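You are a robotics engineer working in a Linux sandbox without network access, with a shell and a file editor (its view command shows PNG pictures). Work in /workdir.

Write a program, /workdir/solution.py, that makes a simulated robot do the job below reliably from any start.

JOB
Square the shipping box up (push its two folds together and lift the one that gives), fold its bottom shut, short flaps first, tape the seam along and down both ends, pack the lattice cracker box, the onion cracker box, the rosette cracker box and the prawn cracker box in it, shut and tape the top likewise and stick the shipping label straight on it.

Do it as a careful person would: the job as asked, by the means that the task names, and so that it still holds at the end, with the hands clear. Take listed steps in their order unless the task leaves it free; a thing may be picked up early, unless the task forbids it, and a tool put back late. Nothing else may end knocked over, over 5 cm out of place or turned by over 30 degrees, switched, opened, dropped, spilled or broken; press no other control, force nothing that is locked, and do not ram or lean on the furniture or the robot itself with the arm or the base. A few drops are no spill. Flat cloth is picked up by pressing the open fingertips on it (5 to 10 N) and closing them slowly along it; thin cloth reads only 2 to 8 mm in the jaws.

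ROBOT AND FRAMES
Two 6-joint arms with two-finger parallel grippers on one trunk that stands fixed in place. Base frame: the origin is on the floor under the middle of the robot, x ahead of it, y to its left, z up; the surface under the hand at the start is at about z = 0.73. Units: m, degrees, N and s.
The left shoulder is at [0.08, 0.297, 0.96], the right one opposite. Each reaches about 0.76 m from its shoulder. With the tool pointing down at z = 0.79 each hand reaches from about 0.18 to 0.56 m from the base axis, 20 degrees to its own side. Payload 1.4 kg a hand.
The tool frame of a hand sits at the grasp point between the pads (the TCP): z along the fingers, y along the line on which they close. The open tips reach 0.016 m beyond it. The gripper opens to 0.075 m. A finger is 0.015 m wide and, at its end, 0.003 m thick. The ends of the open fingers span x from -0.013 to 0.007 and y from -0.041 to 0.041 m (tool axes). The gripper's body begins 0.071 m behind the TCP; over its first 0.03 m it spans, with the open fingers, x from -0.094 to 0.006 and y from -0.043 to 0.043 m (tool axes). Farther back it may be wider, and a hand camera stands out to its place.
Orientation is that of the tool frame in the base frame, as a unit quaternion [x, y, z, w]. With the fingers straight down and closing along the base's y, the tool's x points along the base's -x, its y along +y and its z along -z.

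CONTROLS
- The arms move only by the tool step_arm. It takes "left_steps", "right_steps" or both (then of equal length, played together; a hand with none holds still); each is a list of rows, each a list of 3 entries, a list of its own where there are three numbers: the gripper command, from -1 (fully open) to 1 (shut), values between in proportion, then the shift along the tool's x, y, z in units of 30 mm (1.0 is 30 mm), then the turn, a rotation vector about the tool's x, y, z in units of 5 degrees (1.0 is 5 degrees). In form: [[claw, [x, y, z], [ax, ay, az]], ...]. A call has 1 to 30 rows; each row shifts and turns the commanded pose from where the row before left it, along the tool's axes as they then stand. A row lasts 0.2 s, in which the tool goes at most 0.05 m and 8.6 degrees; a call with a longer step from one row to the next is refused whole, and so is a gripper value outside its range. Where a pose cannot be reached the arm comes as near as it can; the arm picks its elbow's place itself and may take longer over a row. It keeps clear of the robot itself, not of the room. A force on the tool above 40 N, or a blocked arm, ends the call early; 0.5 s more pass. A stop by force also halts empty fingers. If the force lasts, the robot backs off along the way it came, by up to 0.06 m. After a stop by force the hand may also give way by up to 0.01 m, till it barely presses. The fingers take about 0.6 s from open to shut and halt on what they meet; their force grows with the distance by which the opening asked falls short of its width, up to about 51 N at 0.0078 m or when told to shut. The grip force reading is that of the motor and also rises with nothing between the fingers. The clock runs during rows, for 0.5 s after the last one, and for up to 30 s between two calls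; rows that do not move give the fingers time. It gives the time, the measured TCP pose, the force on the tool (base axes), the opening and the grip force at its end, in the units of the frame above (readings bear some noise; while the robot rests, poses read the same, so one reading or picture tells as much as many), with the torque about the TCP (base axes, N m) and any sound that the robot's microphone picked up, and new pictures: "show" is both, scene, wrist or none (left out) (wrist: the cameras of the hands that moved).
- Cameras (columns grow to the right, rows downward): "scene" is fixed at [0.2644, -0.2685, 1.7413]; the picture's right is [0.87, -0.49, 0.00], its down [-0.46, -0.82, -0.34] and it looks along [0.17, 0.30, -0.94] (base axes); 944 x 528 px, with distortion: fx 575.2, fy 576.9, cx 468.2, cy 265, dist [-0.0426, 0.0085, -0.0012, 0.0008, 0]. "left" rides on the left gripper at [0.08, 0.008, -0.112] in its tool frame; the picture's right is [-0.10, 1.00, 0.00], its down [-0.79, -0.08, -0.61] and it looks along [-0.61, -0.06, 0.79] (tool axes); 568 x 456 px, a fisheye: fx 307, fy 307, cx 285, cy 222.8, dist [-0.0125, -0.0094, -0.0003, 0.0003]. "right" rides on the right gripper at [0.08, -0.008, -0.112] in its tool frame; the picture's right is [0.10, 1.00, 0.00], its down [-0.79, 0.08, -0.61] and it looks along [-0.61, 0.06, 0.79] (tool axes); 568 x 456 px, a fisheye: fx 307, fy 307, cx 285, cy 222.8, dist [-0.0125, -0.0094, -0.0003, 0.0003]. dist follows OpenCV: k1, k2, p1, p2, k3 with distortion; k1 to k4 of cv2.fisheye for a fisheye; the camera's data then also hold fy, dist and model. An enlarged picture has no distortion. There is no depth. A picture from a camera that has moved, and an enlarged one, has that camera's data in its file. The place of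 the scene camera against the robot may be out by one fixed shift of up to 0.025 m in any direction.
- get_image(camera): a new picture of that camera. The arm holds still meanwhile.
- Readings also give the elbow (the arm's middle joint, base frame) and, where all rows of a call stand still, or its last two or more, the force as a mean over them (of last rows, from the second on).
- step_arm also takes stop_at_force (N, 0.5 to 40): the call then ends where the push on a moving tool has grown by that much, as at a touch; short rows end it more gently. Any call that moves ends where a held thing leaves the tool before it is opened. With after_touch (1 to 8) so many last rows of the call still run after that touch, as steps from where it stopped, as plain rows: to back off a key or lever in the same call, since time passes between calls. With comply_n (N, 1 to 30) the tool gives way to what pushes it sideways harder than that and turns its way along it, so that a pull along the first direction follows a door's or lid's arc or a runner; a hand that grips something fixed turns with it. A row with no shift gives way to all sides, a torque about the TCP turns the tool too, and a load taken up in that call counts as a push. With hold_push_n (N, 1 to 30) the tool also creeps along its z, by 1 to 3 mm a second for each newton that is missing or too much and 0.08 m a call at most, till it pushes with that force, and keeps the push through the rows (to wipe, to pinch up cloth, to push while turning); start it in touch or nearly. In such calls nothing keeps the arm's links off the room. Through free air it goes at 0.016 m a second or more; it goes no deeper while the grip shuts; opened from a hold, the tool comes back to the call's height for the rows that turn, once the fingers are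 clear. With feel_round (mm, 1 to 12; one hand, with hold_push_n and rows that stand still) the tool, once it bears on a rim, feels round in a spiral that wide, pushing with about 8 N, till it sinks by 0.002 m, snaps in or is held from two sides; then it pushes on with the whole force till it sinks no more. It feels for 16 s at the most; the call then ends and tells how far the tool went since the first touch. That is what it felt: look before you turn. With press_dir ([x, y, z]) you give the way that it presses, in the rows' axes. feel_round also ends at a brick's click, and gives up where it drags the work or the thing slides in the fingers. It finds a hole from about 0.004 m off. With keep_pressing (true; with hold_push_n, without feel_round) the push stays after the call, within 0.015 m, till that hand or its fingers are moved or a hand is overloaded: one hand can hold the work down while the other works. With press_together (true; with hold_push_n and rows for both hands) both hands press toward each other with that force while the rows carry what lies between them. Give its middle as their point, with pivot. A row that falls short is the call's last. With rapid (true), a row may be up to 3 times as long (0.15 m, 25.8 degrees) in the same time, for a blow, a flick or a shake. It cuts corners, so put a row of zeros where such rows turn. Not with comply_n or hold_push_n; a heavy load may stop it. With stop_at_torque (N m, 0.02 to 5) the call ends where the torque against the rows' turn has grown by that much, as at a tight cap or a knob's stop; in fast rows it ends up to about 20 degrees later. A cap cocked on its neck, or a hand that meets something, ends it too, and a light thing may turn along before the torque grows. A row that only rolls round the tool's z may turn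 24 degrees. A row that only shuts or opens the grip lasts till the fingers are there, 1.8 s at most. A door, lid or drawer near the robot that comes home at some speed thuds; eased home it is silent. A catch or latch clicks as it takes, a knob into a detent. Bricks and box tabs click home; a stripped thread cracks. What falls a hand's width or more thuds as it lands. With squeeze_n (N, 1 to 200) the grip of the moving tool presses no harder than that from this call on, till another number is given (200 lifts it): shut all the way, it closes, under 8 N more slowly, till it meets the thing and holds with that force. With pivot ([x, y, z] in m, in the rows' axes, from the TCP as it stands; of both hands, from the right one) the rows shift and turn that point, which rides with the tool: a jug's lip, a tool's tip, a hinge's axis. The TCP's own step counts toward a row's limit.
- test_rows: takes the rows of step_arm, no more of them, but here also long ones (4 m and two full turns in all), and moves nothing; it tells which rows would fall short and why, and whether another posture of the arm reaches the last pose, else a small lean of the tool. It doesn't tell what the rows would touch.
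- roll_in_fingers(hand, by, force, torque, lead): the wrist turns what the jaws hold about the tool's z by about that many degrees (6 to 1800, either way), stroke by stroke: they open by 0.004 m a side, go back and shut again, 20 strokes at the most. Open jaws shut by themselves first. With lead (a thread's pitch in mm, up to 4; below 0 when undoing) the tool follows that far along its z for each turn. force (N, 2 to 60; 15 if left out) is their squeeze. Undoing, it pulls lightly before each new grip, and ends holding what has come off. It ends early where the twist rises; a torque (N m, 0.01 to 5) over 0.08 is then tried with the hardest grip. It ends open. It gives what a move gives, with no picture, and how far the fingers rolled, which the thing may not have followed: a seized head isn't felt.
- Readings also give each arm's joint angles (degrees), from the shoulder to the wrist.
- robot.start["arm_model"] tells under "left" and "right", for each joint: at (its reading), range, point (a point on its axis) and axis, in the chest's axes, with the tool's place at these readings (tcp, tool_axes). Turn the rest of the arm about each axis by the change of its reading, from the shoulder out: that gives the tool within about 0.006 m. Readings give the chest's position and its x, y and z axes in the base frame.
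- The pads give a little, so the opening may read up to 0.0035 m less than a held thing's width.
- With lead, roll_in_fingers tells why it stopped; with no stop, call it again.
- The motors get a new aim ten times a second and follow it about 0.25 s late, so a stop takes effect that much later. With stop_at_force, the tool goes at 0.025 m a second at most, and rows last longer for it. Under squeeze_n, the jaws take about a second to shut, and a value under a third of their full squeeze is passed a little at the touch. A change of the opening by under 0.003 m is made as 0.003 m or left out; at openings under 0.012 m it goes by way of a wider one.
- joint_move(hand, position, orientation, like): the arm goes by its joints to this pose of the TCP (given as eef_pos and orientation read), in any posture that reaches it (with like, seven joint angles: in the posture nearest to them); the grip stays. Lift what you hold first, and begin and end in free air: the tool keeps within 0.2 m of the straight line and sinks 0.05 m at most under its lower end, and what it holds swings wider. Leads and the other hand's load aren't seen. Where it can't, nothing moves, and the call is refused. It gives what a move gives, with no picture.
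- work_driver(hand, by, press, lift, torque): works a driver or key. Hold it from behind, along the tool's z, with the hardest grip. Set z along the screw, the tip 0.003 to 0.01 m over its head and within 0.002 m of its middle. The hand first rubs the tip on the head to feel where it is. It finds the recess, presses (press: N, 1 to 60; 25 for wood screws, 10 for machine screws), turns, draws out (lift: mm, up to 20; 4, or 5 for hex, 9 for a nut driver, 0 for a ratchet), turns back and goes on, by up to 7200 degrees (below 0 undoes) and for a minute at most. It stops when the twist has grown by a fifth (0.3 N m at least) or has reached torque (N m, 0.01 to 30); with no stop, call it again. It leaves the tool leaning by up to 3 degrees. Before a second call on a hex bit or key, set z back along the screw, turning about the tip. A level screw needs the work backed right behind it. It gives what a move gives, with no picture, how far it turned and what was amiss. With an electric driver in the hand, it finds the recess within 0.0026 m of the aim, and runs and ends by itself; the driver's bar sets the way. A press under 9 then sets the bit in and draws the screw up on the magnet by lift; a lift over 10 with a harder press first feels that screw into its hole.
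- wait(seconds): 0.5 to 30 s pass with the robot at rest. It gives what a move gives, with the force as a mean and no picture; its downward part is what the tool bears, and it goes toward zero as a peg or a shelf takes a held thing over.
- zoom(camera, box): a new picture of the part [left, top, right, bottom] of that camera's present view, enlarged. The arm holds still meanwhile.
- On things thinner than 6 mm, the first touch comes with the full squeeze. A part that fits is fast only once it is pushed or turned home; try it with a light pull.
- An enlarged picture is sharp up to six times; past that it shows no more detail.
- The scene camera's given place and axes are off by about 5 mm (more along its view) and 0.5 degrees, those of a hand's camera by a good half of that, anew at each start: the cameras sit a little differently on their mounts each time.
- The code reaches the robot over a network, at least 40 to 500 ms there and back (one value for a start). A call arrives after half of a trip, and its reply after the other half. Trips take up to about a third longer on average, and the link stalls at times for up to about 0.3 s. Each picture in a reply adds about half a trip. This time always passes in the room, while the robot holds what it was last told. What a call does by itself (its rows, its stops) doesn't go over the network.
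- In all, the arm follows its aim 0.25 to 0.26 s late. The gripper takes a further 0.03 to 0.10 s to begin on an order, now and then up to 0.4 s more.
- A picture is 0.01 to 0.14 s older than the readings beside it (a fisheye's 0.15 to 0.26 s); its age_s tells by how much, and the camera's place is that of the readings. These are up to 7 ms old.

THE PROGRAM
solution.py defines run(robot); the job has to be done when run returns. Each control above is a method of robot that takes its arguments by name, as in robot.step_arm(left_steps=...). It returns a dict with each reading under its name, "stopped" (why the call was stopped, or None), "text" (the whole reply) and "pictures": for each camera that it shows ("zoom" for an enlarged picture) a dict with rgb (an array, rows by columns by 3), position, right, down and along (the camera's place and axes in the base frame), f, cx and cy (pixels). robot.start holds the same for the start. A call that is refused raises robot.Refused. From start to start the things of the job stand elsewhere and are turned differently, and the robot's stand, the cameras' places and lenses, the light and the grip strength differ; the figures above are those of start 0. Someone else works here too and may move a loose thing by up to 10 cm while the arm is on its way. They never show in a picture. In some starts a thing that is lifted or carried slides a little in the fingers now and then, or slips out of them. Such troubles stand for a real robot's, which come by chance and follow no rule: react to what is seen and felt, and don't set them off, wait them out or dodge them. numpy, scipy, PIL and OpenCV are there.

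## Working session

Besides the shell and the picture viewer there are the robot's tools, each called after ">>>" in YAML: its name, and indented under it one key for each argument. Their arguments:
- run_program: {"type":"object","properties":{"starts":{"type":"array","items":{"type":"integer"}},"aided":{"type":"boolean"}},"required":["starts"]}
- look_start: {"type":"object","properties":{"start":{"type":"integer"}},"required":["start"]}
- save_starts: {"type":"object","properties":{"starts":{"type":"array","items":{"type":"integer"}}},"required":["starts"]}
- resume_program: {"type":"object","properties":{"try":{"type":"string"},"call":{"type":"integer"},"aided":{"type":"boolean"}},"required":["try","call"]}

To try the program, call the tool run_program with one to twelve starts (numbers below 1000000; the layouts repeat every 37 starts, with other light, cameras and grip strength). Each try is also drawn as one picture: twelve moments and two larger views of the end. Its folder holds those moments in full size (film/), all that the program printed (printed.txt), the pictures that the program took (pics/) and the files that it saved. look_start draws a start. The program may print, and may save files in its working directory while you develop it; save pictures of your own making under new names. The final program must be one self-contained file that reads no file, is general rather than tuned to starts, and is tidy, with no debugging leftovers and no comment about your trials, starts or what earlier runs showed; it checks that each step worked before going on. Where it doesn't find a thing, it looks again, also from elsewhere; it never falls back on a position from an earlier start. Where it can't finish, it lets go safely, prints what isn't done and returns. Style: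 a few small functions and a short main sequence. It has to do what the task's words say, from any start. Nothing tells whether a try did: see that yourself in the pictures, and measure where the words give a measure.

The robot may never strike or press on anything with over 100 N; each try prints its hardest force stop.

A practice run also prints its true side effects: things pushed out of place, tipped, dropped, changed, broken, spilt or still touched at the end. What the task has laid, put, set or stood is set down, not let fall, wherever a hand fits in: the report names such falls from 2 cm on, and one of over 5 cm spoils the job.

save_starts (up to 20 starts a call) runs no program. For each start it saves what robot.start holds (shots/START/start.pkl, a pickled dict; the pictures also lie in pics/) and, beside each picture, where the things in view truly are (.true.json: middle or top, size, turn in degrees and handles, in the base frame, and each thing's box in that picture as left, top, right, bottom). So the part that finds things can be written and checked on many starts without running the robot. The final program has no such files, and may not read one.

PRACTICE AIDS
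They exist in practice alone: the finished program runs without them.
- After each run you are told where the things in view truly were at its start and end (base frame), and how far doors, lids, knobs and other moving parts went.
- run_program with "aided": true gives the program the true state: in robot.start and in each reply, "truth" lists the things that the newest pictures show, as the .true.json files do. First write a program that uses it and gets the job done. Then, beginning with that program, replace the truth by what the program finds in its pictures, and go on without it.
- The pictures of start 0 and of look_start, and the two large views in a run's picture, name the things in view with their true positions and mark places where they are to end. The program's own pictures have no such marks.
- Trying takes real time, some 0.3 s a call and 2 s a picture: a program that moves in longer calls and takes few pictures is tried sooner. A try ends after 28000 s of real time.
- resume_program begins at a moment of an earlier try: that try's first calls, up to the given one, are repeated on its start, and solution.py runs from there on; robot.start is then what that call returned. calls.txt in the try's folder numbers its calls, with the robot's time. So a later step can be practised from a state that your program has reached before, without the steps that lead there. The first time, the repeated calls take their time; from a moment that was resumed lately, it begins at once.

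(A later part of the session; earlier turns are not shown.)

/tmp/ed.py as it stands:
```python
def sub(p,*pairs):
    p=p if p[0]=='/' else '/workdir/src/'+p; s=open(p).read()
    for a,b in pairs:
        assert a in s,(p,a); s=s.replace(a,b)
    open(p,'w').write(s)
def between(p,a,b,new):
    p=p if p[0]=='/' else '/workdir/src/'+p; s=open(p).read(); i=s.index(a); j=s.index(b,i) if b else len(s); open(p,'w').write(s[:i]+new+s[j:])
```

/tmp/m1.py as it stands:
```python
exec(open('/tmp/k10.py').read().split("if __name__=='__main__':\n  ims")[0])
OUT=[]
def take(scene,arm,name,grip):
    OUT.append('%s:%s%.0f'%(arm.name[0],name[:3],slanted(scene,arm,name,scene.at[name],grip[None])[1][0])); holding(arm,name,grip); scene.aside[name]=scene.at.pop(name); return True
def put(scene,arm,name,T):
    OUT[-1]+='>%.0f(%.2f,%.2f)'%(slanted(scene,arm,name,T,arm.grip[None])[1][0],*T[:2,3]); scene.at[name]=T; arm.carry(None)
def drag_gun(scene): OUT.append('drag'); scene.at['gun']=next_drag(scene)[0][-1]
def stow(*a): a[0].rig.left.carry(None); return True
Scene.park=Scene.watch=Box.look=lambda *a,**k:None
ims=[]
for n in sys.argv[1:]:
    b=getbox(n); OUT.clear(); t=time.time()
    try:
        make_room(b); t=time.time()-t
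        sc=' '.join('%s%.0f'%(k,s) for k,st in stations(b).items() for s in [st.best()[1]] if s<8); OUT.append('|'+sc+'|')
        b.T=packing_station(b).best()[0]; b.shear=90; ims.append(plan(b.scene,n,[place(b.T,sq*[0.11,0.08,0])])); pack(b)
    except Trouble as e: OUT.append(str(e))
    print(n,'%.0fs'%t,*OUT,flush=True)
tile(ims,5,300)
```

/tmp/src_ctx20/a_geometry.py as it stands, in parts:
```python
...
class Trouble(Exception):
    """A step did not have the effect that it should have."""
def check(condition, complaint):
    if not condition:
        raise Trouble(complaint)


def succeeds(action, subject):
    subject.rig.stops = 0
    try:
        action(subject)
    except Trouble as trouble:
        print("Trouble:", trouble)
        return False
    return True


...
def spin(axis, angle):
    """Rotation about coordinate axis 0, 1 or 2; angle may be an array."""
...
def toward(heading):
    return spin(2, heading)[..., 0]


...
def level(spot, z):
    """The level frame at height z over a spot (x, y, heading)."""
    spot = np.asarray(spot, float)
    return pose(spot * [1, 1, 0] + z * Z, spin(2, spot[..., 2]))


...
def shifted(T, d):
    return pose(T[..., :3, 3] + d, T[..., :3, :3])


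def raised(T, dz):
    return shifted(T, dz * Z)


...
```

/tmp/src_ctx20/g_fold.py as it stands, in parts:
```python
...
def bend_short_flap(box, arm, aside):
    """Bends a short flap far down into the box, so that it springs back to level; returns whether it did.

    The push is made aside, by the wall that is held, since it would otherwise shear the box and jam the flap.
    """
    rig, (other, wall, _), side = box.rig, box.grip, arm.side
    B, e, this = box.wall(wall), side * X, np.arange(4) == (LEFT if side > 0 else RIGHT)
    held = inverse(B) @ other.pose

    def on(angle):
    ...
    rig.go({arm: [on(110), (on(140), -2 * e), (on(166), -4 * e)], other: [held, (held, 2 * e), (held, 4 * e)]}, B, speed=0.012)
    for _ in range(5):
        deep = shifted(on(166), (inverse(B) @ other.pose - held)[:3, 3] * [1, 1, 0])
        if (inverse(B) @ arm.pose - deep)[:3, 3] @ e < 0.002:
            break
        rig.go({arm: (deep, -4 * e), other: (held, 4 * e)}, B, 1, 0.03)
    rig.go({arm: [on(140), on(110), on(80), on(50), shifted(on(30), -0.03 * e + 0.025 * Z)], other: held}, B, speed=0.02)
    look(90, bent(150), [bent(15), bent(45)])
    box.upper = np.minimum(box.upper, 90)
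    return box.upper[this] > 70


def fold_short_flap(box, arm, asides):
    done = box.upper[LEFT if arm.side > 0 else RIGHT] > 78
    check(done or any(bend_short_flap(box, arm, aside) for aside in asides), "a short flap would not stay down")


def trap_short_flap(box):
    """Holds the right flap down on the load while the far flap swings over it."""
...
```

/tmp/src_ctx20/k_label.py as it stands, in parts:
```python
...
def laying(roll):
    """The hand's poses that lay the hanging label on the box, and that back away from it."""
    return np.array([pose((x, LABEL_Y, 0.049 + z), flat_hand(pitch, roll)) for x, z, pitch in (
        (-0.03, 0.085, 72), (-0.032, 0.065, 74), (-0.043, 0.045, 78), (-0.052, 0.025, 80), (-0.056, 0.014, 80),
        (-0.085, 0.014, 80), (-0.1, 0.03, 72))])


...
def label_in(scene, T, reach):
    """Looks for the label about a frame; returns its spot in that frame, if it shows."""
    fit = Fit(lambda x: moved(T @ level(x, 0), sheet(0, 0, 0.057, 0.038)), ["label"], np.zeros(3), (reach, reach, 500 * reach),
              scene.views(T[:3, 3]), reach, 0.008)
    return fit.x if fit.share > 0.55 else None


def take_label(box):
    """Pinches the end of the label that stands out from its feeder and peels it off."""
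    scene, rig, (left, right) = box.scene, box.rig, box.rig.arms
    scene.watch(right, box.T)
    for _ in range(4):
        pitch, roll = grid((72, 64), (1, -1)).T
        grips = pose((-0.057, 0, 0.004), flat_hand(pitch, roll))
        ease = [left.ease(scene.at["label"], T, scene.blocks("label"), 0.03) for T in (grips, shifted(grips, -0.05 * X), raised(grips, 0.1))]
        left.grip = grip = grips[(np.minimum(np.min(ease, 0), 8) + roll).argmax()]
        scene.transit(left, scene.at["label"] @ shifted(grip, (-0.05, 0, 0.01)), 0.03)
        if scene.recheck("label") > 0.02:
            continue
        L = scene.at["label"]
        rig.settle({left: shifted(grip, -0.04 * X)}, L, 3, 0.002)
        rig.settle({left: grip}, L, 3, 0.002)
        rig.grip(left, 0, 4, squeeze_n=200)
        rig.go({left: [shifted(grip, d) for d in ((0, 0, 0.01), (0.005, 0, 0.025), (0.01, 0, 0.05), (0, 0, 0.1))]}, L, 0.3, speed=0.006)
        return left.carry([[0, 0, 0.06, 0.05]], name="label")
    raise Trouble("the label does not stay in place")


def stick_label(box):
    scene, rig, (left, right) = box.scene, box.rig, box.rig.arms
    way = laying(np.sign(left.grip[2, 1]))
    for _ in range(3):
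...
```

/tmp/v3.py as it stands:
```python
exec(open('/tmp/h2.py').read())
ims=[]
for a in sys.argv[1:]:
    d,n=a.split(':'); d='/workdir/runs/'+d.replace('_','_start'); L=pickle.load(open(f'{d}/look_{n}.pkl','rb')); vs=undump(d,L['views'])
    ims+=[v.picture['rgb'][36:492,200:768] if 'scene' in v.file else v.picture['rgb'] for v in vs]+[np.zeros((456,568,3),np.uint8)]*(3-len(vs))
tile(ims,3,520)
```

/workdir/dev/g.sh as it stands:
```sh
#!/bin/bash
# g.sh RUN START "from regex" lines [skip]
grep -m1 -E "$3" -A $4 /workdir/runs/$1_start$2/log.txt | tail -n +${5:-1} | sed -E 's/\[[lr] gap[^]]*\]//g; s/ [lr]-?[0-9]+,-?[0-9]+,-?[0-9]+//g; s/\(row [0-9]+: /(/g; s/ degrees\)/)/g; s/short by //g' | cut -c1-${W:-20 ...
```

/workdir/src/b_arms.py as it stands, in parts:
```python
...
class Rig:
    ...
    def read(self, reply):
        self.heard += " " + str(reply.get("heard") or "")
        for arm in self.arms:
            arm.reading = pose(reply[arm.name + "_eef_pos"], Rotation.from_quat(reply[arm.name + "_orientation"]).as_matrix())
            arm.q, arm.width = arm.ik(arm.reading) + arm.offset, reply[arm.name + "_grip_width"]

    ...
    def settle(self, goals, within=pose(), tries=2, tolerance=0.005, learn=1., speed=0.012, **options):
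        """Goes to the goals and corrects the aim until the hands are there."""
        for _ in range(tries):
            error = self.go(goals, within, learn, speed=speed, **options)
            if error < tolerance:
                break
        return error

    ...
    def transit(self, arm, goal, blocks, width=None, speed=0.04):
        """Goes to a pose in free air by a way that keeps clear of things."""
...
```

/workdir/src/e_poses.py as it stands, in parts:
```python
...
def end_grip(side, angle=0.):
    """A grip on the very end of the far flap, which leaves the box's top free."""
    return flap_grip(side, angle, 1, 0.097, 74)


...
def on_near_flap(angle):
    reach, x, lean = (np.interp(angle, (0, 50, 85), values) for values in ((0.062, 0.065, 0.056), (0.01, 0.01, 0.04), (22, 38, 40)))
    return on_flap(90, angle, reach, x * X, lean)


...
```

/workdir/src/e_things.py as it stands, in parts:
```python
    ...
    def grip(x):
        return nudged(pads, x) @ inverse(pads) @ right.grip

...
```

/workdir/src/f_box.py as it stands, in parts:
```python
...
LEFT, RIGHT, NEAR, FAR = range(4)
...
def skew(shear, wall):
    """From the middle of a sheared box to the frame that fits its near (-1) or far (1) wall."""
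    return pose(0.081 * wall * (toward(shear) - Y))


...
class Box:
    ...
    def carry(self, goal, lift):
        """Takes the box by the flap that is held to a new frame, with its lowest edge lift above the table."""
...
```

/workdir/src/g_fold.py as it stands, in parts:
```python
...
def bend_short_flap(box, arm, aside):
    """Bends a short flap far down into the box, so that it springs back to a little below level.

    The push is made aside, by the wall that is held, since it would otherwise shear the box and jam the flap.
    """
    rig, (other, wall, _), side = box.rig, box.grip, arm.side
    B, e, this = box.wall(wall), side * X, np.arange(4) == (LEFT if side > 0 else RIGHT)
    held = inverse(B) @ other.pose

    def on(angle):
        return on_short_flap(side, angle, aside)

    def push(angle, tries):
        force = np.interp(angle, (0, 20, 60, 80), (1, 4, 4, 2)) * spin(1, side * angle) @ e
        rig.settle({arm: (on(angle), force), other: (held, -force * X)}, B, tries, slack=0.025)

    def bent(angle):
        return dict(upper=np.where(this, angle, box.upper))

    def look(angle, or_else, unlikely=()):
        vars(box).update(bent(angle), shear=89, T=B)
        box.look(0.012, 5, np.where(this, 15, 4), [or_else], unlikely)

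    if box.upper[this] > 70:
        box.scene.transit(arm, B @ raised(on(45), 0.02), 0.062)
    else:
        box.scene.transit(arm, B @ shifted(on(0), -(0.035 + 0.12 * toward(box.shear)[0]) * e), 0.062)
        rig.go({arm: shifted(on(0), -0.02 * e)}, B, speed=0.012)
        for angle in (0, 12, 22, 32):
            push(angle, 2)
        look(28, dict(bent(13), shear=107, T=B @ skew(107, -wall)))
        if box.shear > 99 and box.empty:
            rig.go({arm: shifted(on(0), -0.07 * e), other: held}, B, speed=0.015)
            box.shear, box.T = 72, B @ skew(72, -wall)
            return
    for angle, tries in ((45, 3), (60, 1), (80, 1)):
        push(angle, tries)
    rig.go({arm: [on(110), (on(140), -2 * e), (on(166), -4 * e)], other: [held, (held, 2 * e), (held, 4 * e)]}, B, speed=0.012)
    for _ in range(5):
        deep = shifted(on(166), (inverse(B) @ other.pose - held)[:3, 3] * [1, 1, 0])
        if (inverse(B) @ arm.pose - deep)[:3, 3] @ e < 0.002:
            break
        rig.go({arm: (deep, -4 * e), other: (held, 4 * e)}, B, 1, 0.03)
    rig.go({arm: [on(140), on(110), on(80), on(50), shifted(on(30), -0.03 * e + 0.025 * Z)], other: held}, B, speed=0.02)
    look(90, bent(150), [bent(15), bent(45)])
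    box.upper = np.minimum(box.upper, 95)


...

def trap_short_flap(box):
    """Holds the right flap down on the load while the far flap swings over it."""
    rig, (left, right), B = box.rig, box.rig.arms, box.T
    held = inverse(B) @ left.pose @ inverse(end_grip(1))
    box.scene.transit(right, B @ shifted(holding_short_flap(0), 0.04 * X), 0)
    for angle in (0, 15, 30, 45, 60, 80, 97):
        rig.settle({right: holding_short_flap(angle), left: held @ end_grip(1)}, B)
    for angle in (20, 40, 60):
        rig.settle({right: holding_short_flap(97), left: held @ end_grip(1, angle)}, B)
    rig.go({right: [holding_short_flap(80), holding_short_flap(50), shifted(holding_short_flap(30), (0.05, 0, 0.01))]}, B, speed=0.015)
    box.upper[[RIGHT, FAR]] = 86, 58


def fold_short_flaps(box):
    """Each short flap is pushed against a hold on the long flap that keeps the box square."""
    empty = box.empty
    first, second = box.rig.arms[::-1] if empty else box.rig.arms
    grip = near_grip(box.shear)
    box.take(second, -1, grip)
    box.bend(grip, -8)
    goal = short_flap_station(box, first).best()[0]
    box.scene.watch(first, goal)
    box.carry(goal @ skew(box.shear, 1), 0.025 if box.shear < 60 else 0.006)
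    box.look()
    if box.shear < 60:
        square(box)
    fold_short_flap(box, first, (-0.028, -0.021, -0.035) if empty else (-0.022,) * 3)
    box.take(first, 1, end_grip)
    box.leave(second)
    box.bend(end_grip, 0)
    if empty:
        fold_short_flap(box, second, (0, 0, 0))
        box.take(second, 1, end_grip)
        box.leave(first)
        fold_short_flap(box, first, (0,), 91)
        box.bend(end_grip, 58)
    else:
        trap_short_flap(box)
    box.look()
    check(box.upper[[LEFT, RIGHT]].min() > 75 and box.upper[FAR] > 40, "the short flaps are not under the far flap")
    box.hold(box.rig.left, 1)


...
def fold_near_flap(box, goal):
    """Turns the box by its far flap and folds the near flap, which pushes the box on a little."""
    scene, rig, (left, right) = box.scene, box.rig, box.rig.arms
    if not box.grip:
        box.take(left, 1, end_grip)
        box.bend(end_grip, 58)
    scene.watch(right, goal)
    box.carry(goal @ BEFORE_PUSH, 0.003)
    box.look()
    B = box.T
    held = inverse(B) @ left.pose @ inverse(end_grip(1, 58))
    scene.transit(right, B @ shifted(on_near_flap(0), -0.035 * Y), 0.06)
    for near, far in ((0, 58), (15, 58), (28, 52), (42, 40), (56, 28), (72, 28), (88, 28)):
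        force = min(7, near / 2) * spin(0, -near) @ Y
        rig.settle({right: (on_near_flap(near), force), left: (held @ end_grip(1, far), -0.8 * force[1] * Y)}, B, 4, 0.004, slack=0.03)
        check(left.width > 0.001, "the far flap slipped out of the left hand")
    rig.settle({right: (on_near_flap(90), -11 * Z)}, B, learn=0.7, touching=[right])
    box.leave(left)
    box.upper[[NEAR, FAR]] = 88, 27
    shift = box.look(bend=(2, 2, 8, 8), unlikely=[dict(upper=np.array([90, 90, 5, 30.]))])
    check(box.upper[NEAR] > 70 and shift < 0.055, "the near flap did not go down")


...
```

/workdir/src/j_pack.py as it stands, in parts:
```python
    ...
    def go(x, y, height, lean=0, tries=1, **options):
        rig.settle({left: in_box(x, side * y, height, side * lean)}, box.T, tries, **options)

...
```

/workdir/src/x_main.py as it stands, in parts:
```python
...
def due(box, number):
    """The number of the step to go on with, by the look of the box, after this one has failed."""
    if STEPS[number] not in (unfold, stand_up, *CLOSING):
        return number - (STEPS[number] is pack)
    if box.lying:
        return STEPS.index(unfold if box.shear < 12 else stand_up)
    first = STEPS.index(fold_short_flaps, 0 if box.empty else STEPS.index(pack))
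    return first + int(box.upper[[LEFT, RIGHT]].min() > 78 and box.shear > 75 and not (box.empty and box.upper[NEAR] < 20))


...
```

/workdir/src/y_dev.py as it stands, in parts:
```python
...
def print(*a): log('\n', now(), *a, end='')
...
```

```bash
cd /workdir; cat > /tmp/e4.py <<'E'
exec(open('/tmp/ed.py').read())
between('g_fold.py','''    box.upper = np.minimum(box.upper, 95)''','def trap_short_flap','''    box.upper = np.minimum(box.upper, 90)
    return box.upper[this] > 70


def fold_short_flap(box, arm, asides):
    done = box.upper[LEFT if arm.side > 0 else RIGHT] > 78
    check(done or any(bend_short_flap(box, arm, aside) for aside in asides), "a short flap would not stay down")


''')
sub('g_fold.py',('''        fold_short_flap(box, first, (0,), 91)
''',''),('''so that it springs back to a little below level.''','''so that it springs back to level; returns whether it did.'''))
between('g_fold.py','''    if box.upper[this] > 70:
        box.scene.transit''','''    for angle, tries in''','''    box.scene.transit(arm, B @ shifted(on(0), -(0.035 + 0.12 * toward(box.shear)[0]) * e), 0.062)
    rig.go({arm: shifted(on(0), -0.02 * e)}, B, speed=0.012)
    for angle in (0, 12, 22, 32):
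        push(angle, 2)
    look(28, dict(bent(13), shear=107, T=B @ skew(107, -wall)))
    if box.shear > 99 and box.empty:
        rig.go({arm: shifted(on(0), -0.07 * e), other: held}, B, speed=0.015)
        box.shear, box.T = 72, B @ skew(72, -wall)
        return False
''')
sub('x_main.py',(''' and not (box.empty and box.upper[NEAR] < 20))''',')'))
E
python3 /tmp/e4.py; TRACE="fold_near_flap PTS" dev/b.sh 4 122 4 | grep -E "start9\b|start9 |_start9"
```

```text
122_start18 call 268; 122_start21 call 245; 122_start22 call 255; 122_start23 call 352; 122_start28 call 320; 122_start34 call 292; 122_start36 call 354; 122_start6 call 650; 122_start9 call 253; 
```

>>> resume_program:
  try: "122_start9"
  call: 253
  aided: true

```text
start 9: the program ran to its end; ended at 511 s after 119 calls; force stops 0; side effects: order carton back bottom is still touched; order carton front bottom is still touched; picture: runs/123_start9/film.png
truly, at the start (base frame, m): lattice cracker box middle [0.551, 0.015, 0.749], turned -160.0 degrees; shipping box inside top [0.417, -0.156, 0.813], turned -108.0 degrees; onion cracker box middle [0.649, 0.267, 0.749], turned 136.0 degrees; rosette cracker box middle [0.613, 0.101, 0.749], turned -60.0 degrees; prawn cracker box middle [0.752, 0.114, 0.749], turned -6.0 degrees; shipping label middle [0.718, -0.053, 0.805], turned -123.0 degrees; shipping box front bottom flap middle [0.373, -0.141, 0.732], turned to 0.0 degrees (shut 90.0, open 0.0); shipping box left bottom flap middle [0.386, -0.114, 0.738], turned to 0.0 degrees (shut 90.0, open 0.0); shipping box back bottom flap middle [0.324, -0.293, 0.741], turned to 0.0 degrees (shut 90.0, open 0.0); shipping box left wall middle [0.469, -0.141, 0.738],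 turned to 2.0 degrees (shut 90.0, open 0.0); shipping box back wall middle [0.411, -0.321, 0.741], turned to 178.0 degrees (shut 90.0, open 0.0); shipping box left top flap middle [0.552, -0.167, 0.738], turned to 0.0 degrees (shut 90.0, open 0.0); shipping box front top flap middle [0.547, -0.197, 0.732], turned to 0.0 degrees (shut 90.0, open 0.0); shipping box back top flap middle [0.498, -0.349, 0.741], turned to 0.0 degrees (shut 90.0, open 0.0); red tape gun middle [0.248, -0.459, 0.759], turned -22.0 degrees
truly, at the end (base frame, m): shipping box middle [0.42, -0.192, 0.861], turned -40.0 degrees; lattice cracker box middle [0.565, 0.039, 0.749], turned -165.0 degrees; shipping box inside top [0.473, -0.13, 0.906], turned -40.0 degrees; onion cracker box middle [0.649, 0.267, 0.749], turned 136.0 degrees; rosette cracker box middle [0.615, 0.102, 0.749], turned -60.0 degrees; prawn cracker box middle [0.752, 0.114, 0.749], turned -6.0 degrees; shipping label middle [0.718, -0.053, 0.805], turned -123.0 degrees; shipping box left bottom flap middle [0.417, -0.081, 0.907], turned to 90.7 degrees (shut 90.0, open 0.0); shipping box front bottom flap middle [0.446, -0.162, 0.911], turned to 90.0 degrees (shut 90.0, open 0.0); shipping box back bottom flap middle [0.495, -0.095, 0.912], turned to 90.3 degrees (shut 90.0, open 0.0); shipping box left wall middle [0.386, -0.056, 0.861], turned to 92.3 degrees (shut 90.0, open 0.0); shipping box back wall middle [0.521, -0.064, 0.861], turned to 87.7 degrees (shut 90.0, open 0.0); shipping box right bottom flap middle [0.524, -0.176, 0.908], turned to 90.0 degrees (shut 90.0, open 0.0); shipping box left top flap middle [0.385, -0.055, 0.774], turned to -0.8 degrees (shut 90.0, open 0.0); shipping box front top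 flap middle [0.416, -0.197, 0.77], turned to -9.6 degrees (shut 90.0, open 0.0); shipping box right wall middle [0.556, -0.2, 0.861], turned to 92.3 degrees (shut 90.0, open 0.0)
truly, parts that move: shipping box front bottom flap turns from 90 (shut) to 0 (open) degrees: 0 at the start, -5.6 to 90.3 on the way, 90 at the end; shipping box left bottom flap turns from 90 (shut) to 0 (open) degrees: 0 at the start, 0 to 171.9 on the way, 90.7 at the end; shipping box back bottom flap turns from 90 (shut) to 0 (open) degrees: 0 at the start, -7.2 to 90.3 on the way, 90.3 at the end; shipping box left wall turns from 90 (shut) to 0 (open) degrees: 2 at the start, 2 to 108.3 on the way, 92.3 at the end; shipping box back wall turns from 90 (shut) to 0 (open) degrees: 178 at the start, 71.7 to 178 on the way, 87.7 at the end; shipping box left top flap turns from 90 (shut) to 0 (open) degrees: 0 at the start, -1 to 0 on the way, -0.8 at the end; shipping box front top flap turns from 90 (shut) to 0 (open) degrees: 0 at the start, -20.7 to 2.8 on the way, -9.6 at the end; shipping box back top flap turns from 90 (shut) to 0 (open) degrees: 0 at the start, -0.7 to 5.7 on the way, 1.9 at the end
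```

```bash
cd /workdir; sed -E 's/\[[lr] gap[^]]*\]//g' runs/123_start9/log.txt | cut -c1-190 | awk 'NR<4 || /fold_|==|Trou|locate|take/ || (NR<36 && NR%2==0)' | head -40; grep -n "PTS" src/y_dev.py | cut -c150-420
```

```text
== 4 fold_long_flaps #0 t=369 spot (0.464,-0.112,-40) 15
 #8 fold_near (0.440,-0.123,-44) mv8 89[95,89,-2,58] 81 T88[91,89,-1,60] e6,11,-0/1 l-2,-2,-0 r0,2,-0 
  #10 L1883  r-0,-1,0 f-1,-2,-1 l0,0,0 f-3,0,3 T88[91,89,0,60] @3,-12,0/0,0,-2 P-77,61,71 9,-84,108 th0
  #12 L1883  r-0,8,1 f0,-4,3 l2,-2,0 f1,3,2 T88[91,89,13,60] @5,-8,1/0,-0,-0 P-76,56,71 5,-63,107 th0
  #14 L1883  r1,4,0 f1,-2,1 l1,-2,0 f1,2,3 T88[91,89,11,60] @4,-9,1/-0,-0,-1 P-76,57,71 8,-66,106 th0
  #16 L1883  r-2,-8,-4 f1,-3,1 l-1,1,-1 f0,3,2 T88[91,89,12,54] @3,-6,1/-0,-0,-0 P-76,59,75 7,-67,96 th0
  #18 L1883  r-1,-2,-1 f0,-5,2 l-2,4,-1 f-0,5,2 T88[91,89,12,54] @3,-1,1/0,-0,1 P-76,59,74 6,-66,100 th0
  #20 L1883  r-4,-8,-6 f2,-5,4 l-6,10,-4 f-1,6,-0 T88[91,89,12,45] @1,10,3/-3,-0,3 P-76,62,81 2,-70,83 th3
  #22 L1883  r-2,-6,-4 f-0,-10,1 l-5,9,-4 f-1,6,0 T88[91,89,14,44] @1,12,1/-1,0,3 P-76,61,81 3,-67,88 th1
  #24 L1883  r-1,-12,-9 f-0,-8,2 l-7,18,-7 f-2,8,2 T88[91,89,9,38] @1,23,6/-4,-0,5 P-76,65,84 8,-75,64 th4
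  #26 L1883  r-2,-13,-11 f1,-8,2 l-7,17,-7 f-1,7,1 T88[91,89,8,37] @2,23,6/-4,-1,5 P-76,64,84 7,-76,63 th4
  #28 L1883  r-10,-23,-16 f-1,-9,3 l-7,19,-8 f1,7,3 T88[91,88,9,35] @2,26,3/-2,-0,5 P-76,67,84 10,-77,49 th2
  #30 L1883  r-10,-23,-17 f0,-7,4 l-7,19,-8 f1,6,3 T88[91,88,9,35] @2,26,3/-2,-0,5 P-75,67,84 10,-78,48 th2
  #32 L1883  r-11,-24,-13 f-1,-8,7 l-8,20,-8 f1,6,2 T90[91,88,11,33] @6,30,-0/-0,0,6 P-80,68,85 15,-78,46 th0
  #34 L1883  r-11,-24,-13 f-1,-9,8 l-8,20,-8 f1,6,2 T90[91,88,11,33] @6,30,-0/-0,0,6 P-80,68,85 15,-78,45 th0
  #36 L1885  r-12,-6,-17 f-3,-14,20 T89[91,88,7,33] @3,50,-1/1,0,8 P-77,67,84 14,-79,42 th1
 #41 fold_near (0.490,-0.059,-26) mv81 88[97,89,92,33] 8/6/72/65 T88[91,88,10,34] e3,11,-0/2 l-1,-2,-0 r-1,2,2 
 #41 Trouble: the near flap did not go down fold_long_flaps fold_near_flap check
== 54 recover #41 t=412
 #50 locate (0.491,-0.059,-26) mv1 87[88,91,4,43] 53/27/27/32/52/19/21/12/26/11/26/15/7 T88[91,88,3,34] e4,9,-0/1 l-2,-0,1 r1,2,1 
 #53 locate (0.490,-0.059,-26) mv1 88[88,96,4,34] 79/55/59/63/79/66/67/53/79/52/47 T88[91,88,3,34] e3,9,-0/1 l-1,-0,0 r1,2,-0 
== 104 fold_long_flaps #53 t=426 spot (0.464,-0.112,-40) 15
 #57 take (0.489,-0.057,-26) mv3 88[87,97,3,34] 85 T88[91,88,3,34] e2,11,-0/2 l0,-4,-0 r1,3,1 
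 #71 fold_near (0.455,-0.130,-43) mv9 88[86,96,2,55] 77 T88[91,89,3,57] e5,10,-4/1 l0,-2,-2 r2,2,-1 
 #103 fold_near (0.475,-0.121,-39) mv22 92[86,97,91,34] 88/71 T92[91,90,90,34] e6,10,-0/2 l-2,-4,-2 r-1,4,1 
 #119 fold_long (0.478,-0.119,-39) mv4 91[90,90,91,90] 89/61 T92[91,90,90,90] e7,9,0/2 l-1,-2,2 r-0,3,-1 
== 5 tape_seam #119 t=511
e(inverse(T) @ a.pose, a.tip) * 1000) for a in box.rig.arms), np.degrees(np.arccos(T[2, 2]))) if "PTS" in TRACE else "")
```

```bash
cd /workdir; cat > /tmp/e5.py <<'E'
exec(open('/tmp/ed.py').read())
sub('g_fold.py',('''        force = min(7, near / 2) * spin(0, -near) @ Y
        rig.settle({right: (on_near_flap(near), force), left: (held @ end_grip(1, far), -0.8 * force[1] * Y)}, B, 4, 0.004, slack=0.03)
''','''        force = min(7, near / 2) * spin(0, -near) @ (Y + 0.5 * X * (box.empty and near < 50))
        rig.settle({right: (on_near_flap(near), force), left: (held @ end_grip(1, far), force * [-1, -0.8, 0])}, B, 4, 0.004, slack=0.03)
'''))
E
python3 /tmp/e5.py; TRACE="fold_near_flap PTS" dev/b.sh 4 122 4 >/dev/null
```

```text
(no output)
```

>>> resume_program:
  try: "122_start9"
  call: 253
  aided: true

```text
start 9: the program ran to its end; ended at 506 s after 117 calls; force stops 0; side effects: order carton back bottom is still touched; order carton front bottom is still touched; picture: runs/124_start9/film.png
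truly, at the start (base frame, m): lattice cracker box middle [0.551, 0.015, 0.749], turned -160.0 degrees; shipping box inside top [0.417, -0.156, 0.813], turned -108.0 degrees; onion cracker box middle [0.649, 0.267, 0.749], turned 136.0 degrees; rosette cracker box middle [0.613, 0.101, 0.749], turned -60.0 degrees; prawn cracker box middle [0.752, 0.114, 0.749], turned -6.0 degrees; shipping label middle [0.718, -0.053, 0.805], turned -123.0 degrees; shipping box front bottom flap middle [0.373, -0.141, 0.732], turned to 0.0 degrees (shut 90.0, open 0.0); shipping box left bottom flap middle [0.386, -0.114, 0.738], turned to 0.0 degrees (shut 90.0, open 0.0); shipping box back bottom flap middle [0.324, -0.293, 0.741], turned to 0.0 degrees (shut 90.0, open 0.0); shipping box left wall middle [0.469, -0.141, 0.738], turned to 2.0 degrees (shut 90.0, open 0.0); shipping box back wall middle [0.411, -0.321, 0.741], turned to 178.0 degrees (shut 90.0, open 0.0); shipping box left top flap middle [0.552, -0.167, 0.738], turned to 0.0 degrees (shut 90.0, open 0.0); shipping box front top flap middle [0.547, -0.197, 0.732], turned to 0.0 degrees (shut 90.0, open 0.0); shipping box back top flap middle [0.498, -0.349, 0.741], turned to 0.0 degrees (shut 90.0, open 0.0); red tape gun middle [0.248, -0.459, 0.759], turned -22.0 degrees
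truly, at the end (base frame, m): shipping box middle [0.428, -0.192, 0.86], turned -40.0 degrees; lattice cracker box middle [0.566, 0.038, 0.749], turned -162.0 degrees; shipping box inside top [0.48, -0.129, 0.905], turned -40.0 degrees; onion cracker box middle [0.649, 0.267, 0.749], turned 136.0 degrees; rosette cracker box middle [0.615, 0.102, 0.749], turned -60.0 degrees; prawn cracker box middle [0.752, 0.114, 0.749], turned -6.0 degrees; shipping label middle [0.718, -0.053, 0.805], turned -123.0 degrees; shipping box left bottom flap middle [0.424, -0.08, 0.907], turned to 90.7 degrees (shut 90.0, open 0.0); shipping box front bottom flap middle [0.453, -0.161, 0.911], turned to 90.2 degrees (shut 90.0, open 0.0); shipping box back bottom flap middle [0.501, -0.094, 0.911], turned to 90.3 degrees (shut 90.0, open 0.0); shipping box left wall middle [0.392, -0.055, 0.861], turned to 92.3 degrees (shut 90.0, open 0.0); shipping box back wall middle [0.527, -0.062, 0.861], turned to 87.7 degrees (shut 90.0, open 0.0); shipping box right bottom flap middle [0.531, -0.174, 0.907], turned to 90.0 degrees (shut 90.0, open 0.0); shipping box left top flap middle [0.392, -0.054, 0.773], turned to -0.9 degrees (shut 90.0, open 0.0); shipping box right wall middle [0.563, -0.198, 0.861], turned to 92.3 degrees (shut 90.0, open 0.0); shipping box front top flap middle [0.422, -0.198, 0.769], turned to -13.5 degrees (shut 90.0, open 0.0)
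truly, parts that move: shipping box front bottom flap turns from 90 (shut) to 0 (open) degrees: 0 at the start, -1 to 90.3 on the way, 90.2 at the end; shipping box left bottom flap turns from 90 (shut) to 0 (open) degrees: 0 at the start, 0 to 90.9 on the way, 90.7 at the end; shipping box back bottom flap turns from 90 (shut) to 0 (open) degrees: 0 at the start, 0 to 90.3 on the way, 90.3 at the end; shipping box left wall turns from 90 (shut) to 0 (open) degrees: 2 at the start, 2 to 92.3 on the way, 92.3 at the end; shipping box back wall turns from 90 (shut) to 0 (open) degrees: 178 at the start, 87.7 to 178 on the way, 87.7 at the end; shipping box left top flap turns from 90 (shut) to 0 (open) degrees: 0 at the start, -1 to 0 on the way, -0.9 at the end; shipping box front top flap turns from 90 (shut) to 0 (open) degrees: 0 at the start, -20.8 to 0.6 on the way, -13.5 at the end; shipping box back top flap turns from 90 (shut) to 0 (open) degrees: 0 at the start, 0 to 6.4 on the way, 4.1 at the end
```

```bash
cd /workdir; sed -E 's/\[[lr] gap[^]]*\]//g' runs/124_start9/log.txt | cut -c1-150 | awk 'NR<4 || /fold_|==|Trou|locate|take/ || (NR<32 && NR%2==0)' | head -24
```

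```text
== 4 fold_long_flaps #0 t=369 spot (0.464,-0.112,-40) 15
 #8 fold_near (0.439,-0.123,-45) mv9 89[96,88,-2,58] 80 T88[91,89,-1,60] e7,11,-0/1 l-3,-2,-0 r0,2,-0 
  #10 L1883  r-0,-1,1 f-0,-2,-1 l0,0,-0 f-3,1,2 T88[91,89,0,60] @3,-12,0/0,0,-1 P-78,61,71 8,-84,109 th0
  #12 L1883  r9,10,-0 f0,-3,2 l1,-0,-0 f1,2,3 T88[91,89,13,61] @5,-5,1/0,-0,1 P-76,56,71 14,-64,105 th0
  #14 L1883  r4,5,0 f0,-3,1 l1,-2,-0 f1,2,4 T88[91,89,11,61] @3,-8,1/0,-0,-1 P-76,56,71 11,-66,106 th0
  #16 L1883  r-0,-6,-2 f2,-1,3 l-3,1,-2 f-1,3,2 T88[91,89,11,54] @1,-3,0/0,0,0 P-76,59,74 8,-67,99 th0
  #18 L1883  r-1,-11,-5 f1,-3,2 l-6,10,-5 f-0,3,1 T88[91,89,11,46] @0,8,4/-3,-0,2 P-77,62,80 6,-71,82 th3
  #20 L1883  r-2,-6,-4 f2,-7,4 l-5,9,-5 f-2,6,1 T88[91,89,15,46] @1,9,4/-3,-0,3 P-76,61,80 4,-68,83 th3
  #22 L1883  r-19,-11,-6 f1,-7,4 l-6,17,-8 f-1,6,1 T88[91,89,10,40] @2,21,8/-7,-0,4 P-76,64,83 -10,-73,63 th7
  #24 L1883  r-4,-12,-10 f-0,-8,2 l-6,18,-8 f-1,7,1 T88[91,89,8,39] @2,22,9/-7,-0,4 P-76,63,83 4,-76,58 th7
  #26 L1883  r-8,-23,-12 f-1,-6,4 l-7,18,-9 f-1,6,0 T88[91,88,7,37] @3,23,6/-5,-0,5 P-77,65,84 12,-77,47 th5
  #28 L1883  r-8,-24,-17 f0,-9,4 l-7,17,-9 f1,7,2 T88[91,88,9,36] @3,24,3/-3,-0,5 P-77,66,84 12,-77,47 th3
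  #30 L1883  r-9,-25,-13 f-2,-8,6 l-7,19,-9 f1,6,2 T91[91,88,11,33] @7,29,-1/-1,-0,6 P-81,68,85 17,-78,46 th1
  #32 L1883  r-9,-24,-13 f-1,-8,7 l-7,20,-9 f-0,7,2 T91[91,88,11,33] @7,30,-1/-1,0,6 P-81,68,85 17,-78,45 th1
  #34 L1885  r-11,-5,-17 f-0,-13,21 T90[91,88,6,33] @4,50,-1/1,0,8 P-79,67,85 15,-79,43 th1
 #40 fold_near (0.492,-0.062,-29) mv81 88[96,89,93,34] 9/11/66/74 T88[91,88,5,34] e3,11,2/2 l-0,-3,-0 r-1,3,1 
 #40 Trouble: the near flap did not go down fold_long_flaps fold_near_flap check
== 54 recover #40 t=412
 #49 locate (0.496,-0.062,-29) mv3 87[89,93,5,43] 63/24/34/36/52/8/15/9/18/10/25/11/14 T88[91,88,4,34] e5,9,0/1 l-1,0,1 r1,3,0 
 #52 locate (0.495,-0.062,-29) mv1 88[87,92,5,34] 79/54/54/58/78/73/63/52/79/51/52 T88[91,88,4,34] e4,9,0/1 l-1,0,0 r1,2,-0 
== 104 fold_long_flaps #52 t=426 spot (0.464,-0.112,-40) 15
 #56 take (0.494,-0.060,-29) mv3 88[88,91,5,34] 84 T88[91,88,4,34] e2,12,-0/2 l-0,-4,-0 r0,3,0 
 #69 fold_near (0.458,-0.127,-43) mv10 88[89,92,3,55] 78 T88[91,89,4,56] e4,11,-4/2 l0,-2,-2 r1,2,-1 
```

```bash
cd /workdir; cat > /tmp/e5.py <<'E'
exec(open('/tmp/ed.py').read())
sub('g_fold.py',('''        force = min(7, near / 2) * spin(0, -near) @ (Y + 0.5 * X * (box.empty and near < 50))
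        rig.settle({right: (on_near_flap(near), force), left: (held @ end_grip(1, far), force * [-1, -0.8, 0])}, B, 4, 0.004, slack=0.03)
''','''        force, give = min(7, near / 2) * spin(0, -near) @ Y, np.interp(near, (0, 28, 42, 72), (0, 0.013, 0.013, 0)) * Y
        rig.settle({right: (shifted(on_near_flap(near), give), force), left: (held @ end_grip(1, far), -force[1] * Y)}, B, 4, 0.004, slack=0.03)
'''))
E
python3 /tmp/e5.py; TRACE="fold_near_flap PTS" dev/b.sh 4 122 4 >/dev/null
```

```text
(no output)
```

>>> resume_program:
  try: "122_start9"
  call: 253
  aided: true

```text
start 9: the program ran to its end; ended at 429 s after 56 calls; force stops 0; side effects: order carton back bottom is still touched; order carton front bottom is still touched; picture: runs/125_start9/film.png
truly, at the start (base frame, m): lattice cracker box middle [0.551, 0.015, 0.749], turned -160.0 degrees; shipping box inside top [0.417, -0.156, 0.813], turned -108.0 degrees; onion cracker box middle [0.649, 0.267, 0.749], turned 136.0 degrees; rosette cracker box middle [0.613, 0.101, 0.749], turned -60.0 degrees; prawn cracker box middle [0.752, 0.114, 0.749], turned -6.0 degrees; shipping label middle [0.718, -0.053, 0.805], turned -123.0 degrees; shipping box front bottom flap middle [0.373, -0.141, 0.732], turned to 0.0 degrees (shut 90.0, open 0.0); shipping box left bottom flap middle [0.386, -0.114, 0.738], turned to 0.0 degrees (shut 90.0, open 0.0); shipping box back bottom flap middle [0.324, -0.293, 0.741], turned to 0.0 degrees (shut 90.0, open 0.0); shipping box left wall middle [0.469, -0.141, 0.738], turned to 2.0 degrees (shut 90.0, open 0.0); shipping box back wall middle [0.411, -0.321, 0.741], turned to 178.0 degrees (shut 90.0, open 0.0); shipping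 box left top flap middle [0.552, -0.167, 0.738], turned to 0.0 degrees (shut 90.0, open 0.0); shipping box front top flap middle [0.547, -0.197, 0.732], turned to 0.0 degrees (shut 90.0, open 0.0); shipping box back top flap middle [0.498, -0.349, 0.741], turned to 0.0 degrees (shut 90.0, open 0.0); red tape gun middle [0.248, -0.459, 0.759], turned -22.0 degrees
truly, at the end (base frame, m): shipping box middle [0.403, -0.188, 0.861], turned -42.0 degrees; lattice cracker box middle [0.551, 0.015, 0.749], turned -160.0 degrees; shipping box inside top [0.458, -0.128, 0.906], turned -42.0 degrees; onion cracker box middle [0.649, 0.267, 0.749], turned 136.0 degrees; rosette cracker box middle [0.613, 0.101, 0.749], turned -60.0 degrees; prawn cracker box middle [0.752, 0.114, 0.749], turned -6.0 degrees; shipping label middle [0.718, -0.053, 0.805], turned -123.0 degrees; shipping box left bottom flap middle [0.404, -0.076, 0.908], turned to 90.8 degrees (shut 90.0, open 0.0); shipping box front bottom flap middle [0.43, -0.158, 0.912], turned to 90.3 degrees (shut 90.0, open 0.0); shipping box back bottom flap middle [0.481, -0.093, 0.912], turned to 90.3 degrees (shut 90.0, open 0.0); shipping box left wall middle [0.373, -0.05, 0.861], turned to 92.3 degrees (shut 90.0, open 0.0); shipping box back wall middle [0.508, -0.063, 0.861], turned to 87.7 degrees (shut 90.0, open 0.0); shipping box right bottom flap middle [0.507, -0.174, 0.908], turned to 90.0 degrees (shut 90.0, open 0.0); shipping box left top flap middle [0.372, -0.05, 0.774], turned to -0.8 degrees (shut 90.0, open 0.0); shipping box right wall middle [0.538, -0.2, 0.861], turned to 92.3 degrees (shut 90.0, open 0.0); shipping box front top flap middle [0.403, -0.188, 0.77], turned to 0.9 degrees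 (shut 90.0, open 0.0)
truly, parts that move: shipping box front bottom flap turns from 90 (shut) to 0 (open) degrees: 0 at the start, -1 to 90.3 on the way, 90.3 at the end; shipping box left bottom flap turns from 90 (shut) to 0 (open) degrees: 0 at the start, 0 to 90.9 on the way, 90.8 at the end; shipping box back bottom flap turns from 90 (shut) to 0 (open) degrees: 0 at the start, 0 to 90.3 on the way, 90.3 at the end; shipping box left wall turns from 90 (shut) to 0 (open) degrees: 2 at the start, 2 to 92.3 on the way, 92.3 at the end; shipping box back wall turns from 90 (shut) to 0 (open) degrees: 178 at the start, 87.7 to 178 on the way, 87.7 at the end; shipping box left top flap turns from 90 (shut) to 0 (open) degrees: 0 at the start, -0.9 to 0 on the way, -0.8 at the end; shipping box front top flap turns from 90 (shut) to 0 (open) degrees: 0 at the start, 0 to 2.3 on the way, 0.9 at the end; shipping box back top flap turns from 90 (shut) to 0 (open) degrees: 0 at the start, 0 to 4.9 on the way, 4.5 at the end
```

```bash
cd /workdir; sed -E 's/\[[lr] gap[^]]*\]//g' runs/125_start9/log.txt | cut -c1-150 | awk 'NR<4 || /fold_|==|Trou|locate|take/ || (NR<36 && NR%2==0)' | head -20
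```

```text
== 4 fold_long_flaps #0 t=369 spot (0.464,-0.112,-40) 15
 #8 fold_near (0.440,-0.123,-44) mv9 89[96,89,-2,58] 80 T88[91,89,-1,60] e6,12,-0/1 l-3,-2,-0 r1,1,-0 
  #10 L1883  r-0,-0,0 f-1,-3,-1 l0,-0,0 f-2,1,3 T88[91,89,1,60] @3,-13,0/0,0,-1 P-77,62,71 8,-83,109 th0
  #12 L1883  r-0,8,2 f0,-4,4 l1,-4,0 f-0,4,2 T88[91,89,21,60] @4,-10,1/0,-0,-1 P-76,56,72 6,-54,108 th0
  #14 L1883  r0,3,-2 f-0,-4,1 l2,-3,-0 f-0,2,3 T88[91,89,18,60] @4,-10,0/0,0,-1 P-76,57,71 6,-59,104 th0
  #16 L1883  r-1,-7,-3 f0,-6,2 l-2,5,-2 f1,4,2 T88[91,89,19,54] @3,1,1/-0,-0,1 P-76,59,75 6,-60,97 th0
  #18 L1883  r-0,-1,-2 f-1,-6,3 l-2,6,-2 f0,5,0 T88[91,89,22,54] @2,4,0/0,0,1 P-76,58,75 6,-56,100 th0
  #20 L1883  r-1,-4,-3 f2,-7,2 l-6,7,-4 f-2,5,1 T88[91,89,33,43] @0,9,1/-1,0,3 P-76,63,81 7,-49,91 th1
  #22 L1883  r-0,-3,-4 f1,-9,0 l-4,6,-4 f-3,7,-0 T88[91,89,36,43] @1,8,1/-0,0,3 P-75,62,81 7,-47,90 th0
  #24 L1883  r-4,-1,-2 f-1,-5,4 l-4,6,-7 f-2,4,3 T88[91,88,46,32] @2,11,0/-0,0,2 P-76,69,86 8,-40,83 th0
  #26 L1883  r-3,-2,-2 f-2,-6,3 l-4,6,-6 f-2,5,0 T88[91,88,46,31] @2,11,0/-0,0,2 P-76,69,86 8,-40,83 th0
  #28 L1883  r-3,2,2 f-2,-4,8 l-4,6,-6 f-0,3,2 T92[91,89,61,31] @8,11,0/-0,0,2 P-82,70,86 16,-34,74 th0
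  #30 L1883  r-2,3,0 f-4,-3,7 l-4,6,-6 f-0,2,2 T92[91,89,64,31] @8,10,0/-0,0,2 P-82,70,86 17,-33,72 th0
  #32 L1883  r-4,0,-0 f-7,-1,7 l-3,5,-6 f2,1,1 T92[91,90,86,30] @9,8,0/-0,0,2 P-83,71,86 25,-30,58 th0
  #34 L1883  r-1,-0,-2 f-7,-2,6 l-3,4,-6 f1,3,1 T92[91,90,89,30] @9,7,0/-0,0,2 P-83,71,86 28,-30,57 th0
 #40 fold_near (0.462,-0.115,-40) mv23 92[95,88,91,30] 84/73 T92[91,90,90,30] e7,10,-0/2 l-1,-3,-2 r-2,3,1 
 #56 fold_long (0.461,-0.116,-40) mv1 91[90,90,91,91] 90/63 T92[91,90,90,90] e6,9,-0/2 l0,-2,2 r-1,2,-1 
== 5 tape_seam #56 t=429
```

```bash
cd /workdir; W=200 dev/g.sh 122 21 "^== 11" 12; python3 /tmp/v3.py 122_21:$(grep -A3 "^== 12" runs/122_start21/log.txt | grep -o "^ #[0-9]* stick" | head -1 | tr -dc 0-9) 122_23:$(grep -A3 "^== 12" runs/122_start23/log.txt | grep -o "^ #[0-9]* stick" | head -1 | tr -dc 0-9)
```

```text
== 11 take_label #778 t=1179 lab 7,-6/-1;
== 12 stick_label #788 t=1198
 #793 stick_lab (0.431,-0.109,-32) mv2 89[90,90,92,84] 91 T88[90,90,90,90] e6,-3,4/-1  SHORT 805 l (arm would meet robot's body; 0.005 m and 0.0)
== 13 tidy_up #812 t=1241
== 14 check_label #814 t=1250
 #816 check_lab (0.417,-0.076,-35) mv35 89[90,90,92,84] 92 T88[90,90,90,90] e7,-3,4/-1 
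 #818 label_in [-0.006  0.003 -0.618] 0.95 ('-11,2,-5', '1')
== 99 DONE #818
```

View /workdir/pics/a.png

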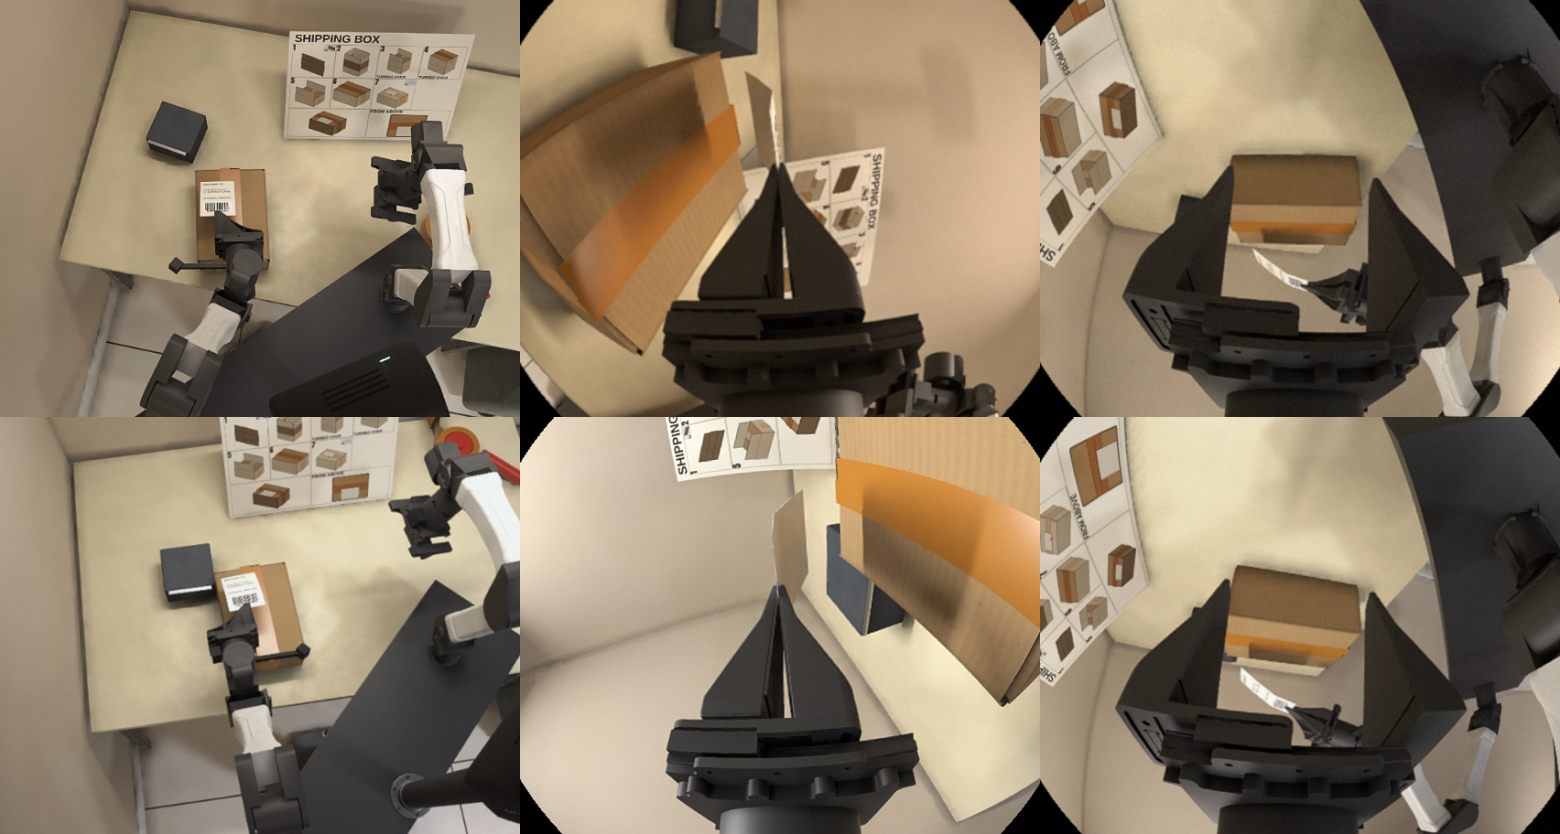

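```bash
cd /workdir; cat > /tmp/e6.py <<'E'
exec(open('/tmp/ed.py').read())
sub('k_label.py',('''        return left.carry([[0, 0, 0.06, 0.05]], name="label")
    raise Trouble("the label does not stay in place")
''','''        left.carry([[0, 0, 0.06, 0.05]], name="label")
        scene.transit(left, box.T @ raised(laying(np.sign(grip[2, 1]))[0], 0.02), speed=0.02)
        if label_in(scene, L, 0.006) is None:
            return
        left.carry(None)
    raise Trouble("the label did not come off its feeder")
'''))
sub('a_geometry.py',('''    except Trouble as trouble:
        print("Trouble:", trouble)''','''    except Exception as trouble:
        print("Trouble in %s: %s" % (action.__name__, trouble))'''))
E
python3 /tmp/e6.py; python3 /tmp/m1.py 118_$(ls -d runs/118_* | head -1 | sed 's/.*start//') 0 1 2 3 4 5 > /tmp/o1 2>&1 & python3 /tmp/m1.py 7 8 10 11 12 13 14 15 > /tmp/o2 2>&1; wait; cat /tmp/o1 /tmp/o2; dev/b.sh 14
```

```text
118_111 4s r:gun8>8(0.35,-0.60) l:lat8>8(0.57,0.35) l:oni8>8(0.30,0.33) l:pra8>8(0.65,0.43) || l:lat8 l:pra8 l:oni8 l:ros8
0 4s r:gun8>8(0.35,-0.60) l:lat8>7(0.55,0.35) l:oni8>8(0.30,0.28) l:pra8>8(0.67,0.35) || l:lat8 l:oni8 l:ros8 l:pra7
1 4s r:gun8>8(0.35,-0.62) l:ros8>8(0.40,0.30) l:pra8>6(0.50,0.35) || l:lat8 l:ros8 l:pra8 l:oni5
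2 4s r:gun8>8(0.43,-0.65) l:ros2>5(0.60,0.30) l:lat8>8(0.67,0.38) || l:lat8 l:oni8 l:pra8 l:ros4
3 2s r:gun8>8(0.48,-0.60) || l:oni8 l:lat7 l:pra7 l:ros5
4 3s r:gun8>8(0.48,-0.60) l:oni8>7(0.45,0.33) l:ros1>8(0.67,0.38) || l:oni8 l:ros8 l:pra8 l:lat8
5 3s r:gun8>8(0.48,-0.60) l:ros6>5(0.57,0.33) l:lat8>8(0.57,0.15) || l:ros8 l:pra8 l:oni8 l:lat8
7 4s r:gun8>8(0.33,-0.60) l:ros8>8(0.35,0.40) || l:ros8 l:pra8 l:oni4 l:lat8
8 4s r:gun6>8(0.45,-0.62) l:lat8>6(0.57,0.30) l:ros8>8(0.47,0.33) l:pra4>4(0.38,0.35) || l:pra4 l:oni8 l:ros8 l:lat8
10 5s r:gun8>8(0.35,-0.67) l:lat8>8(0.45,0.30) l:pra8>8(0.62,0.28) |op6| l:lat8 l:pra8 l:oni4 l:ros8
11 3s r:gun8>8(0.40,-0.65) l:lat8>8(0.52,0.33) l:ros8>8(0.42,0.33) || l:oni8 l:pra8 l:ros8 l:lat8
12 5s r:gun8>8(0.40,-0.60) l:lat8>7(0.40,0.35) l:ros5>8(0.62,0.35) || l:lat8 l:oni8 l:ros8 l:pra8
13 3s r:gun8>7(0.45,-0.62) l:lat8>7(0.60,0.30) l:ros8>8(0.40,0.38) || l:lat8 l:ros8 l:pra8 l:oni7
14 2s r:gun8>8(0.48,-0.60) l:ros8>8(0.62,0.28) || l:lat8 l:oni8 l:ros8 l:pra8
15 2s r:gun8>8(0.43,-0.60) || l:lat8 l:oni8 l:ros8 l:pra8
```

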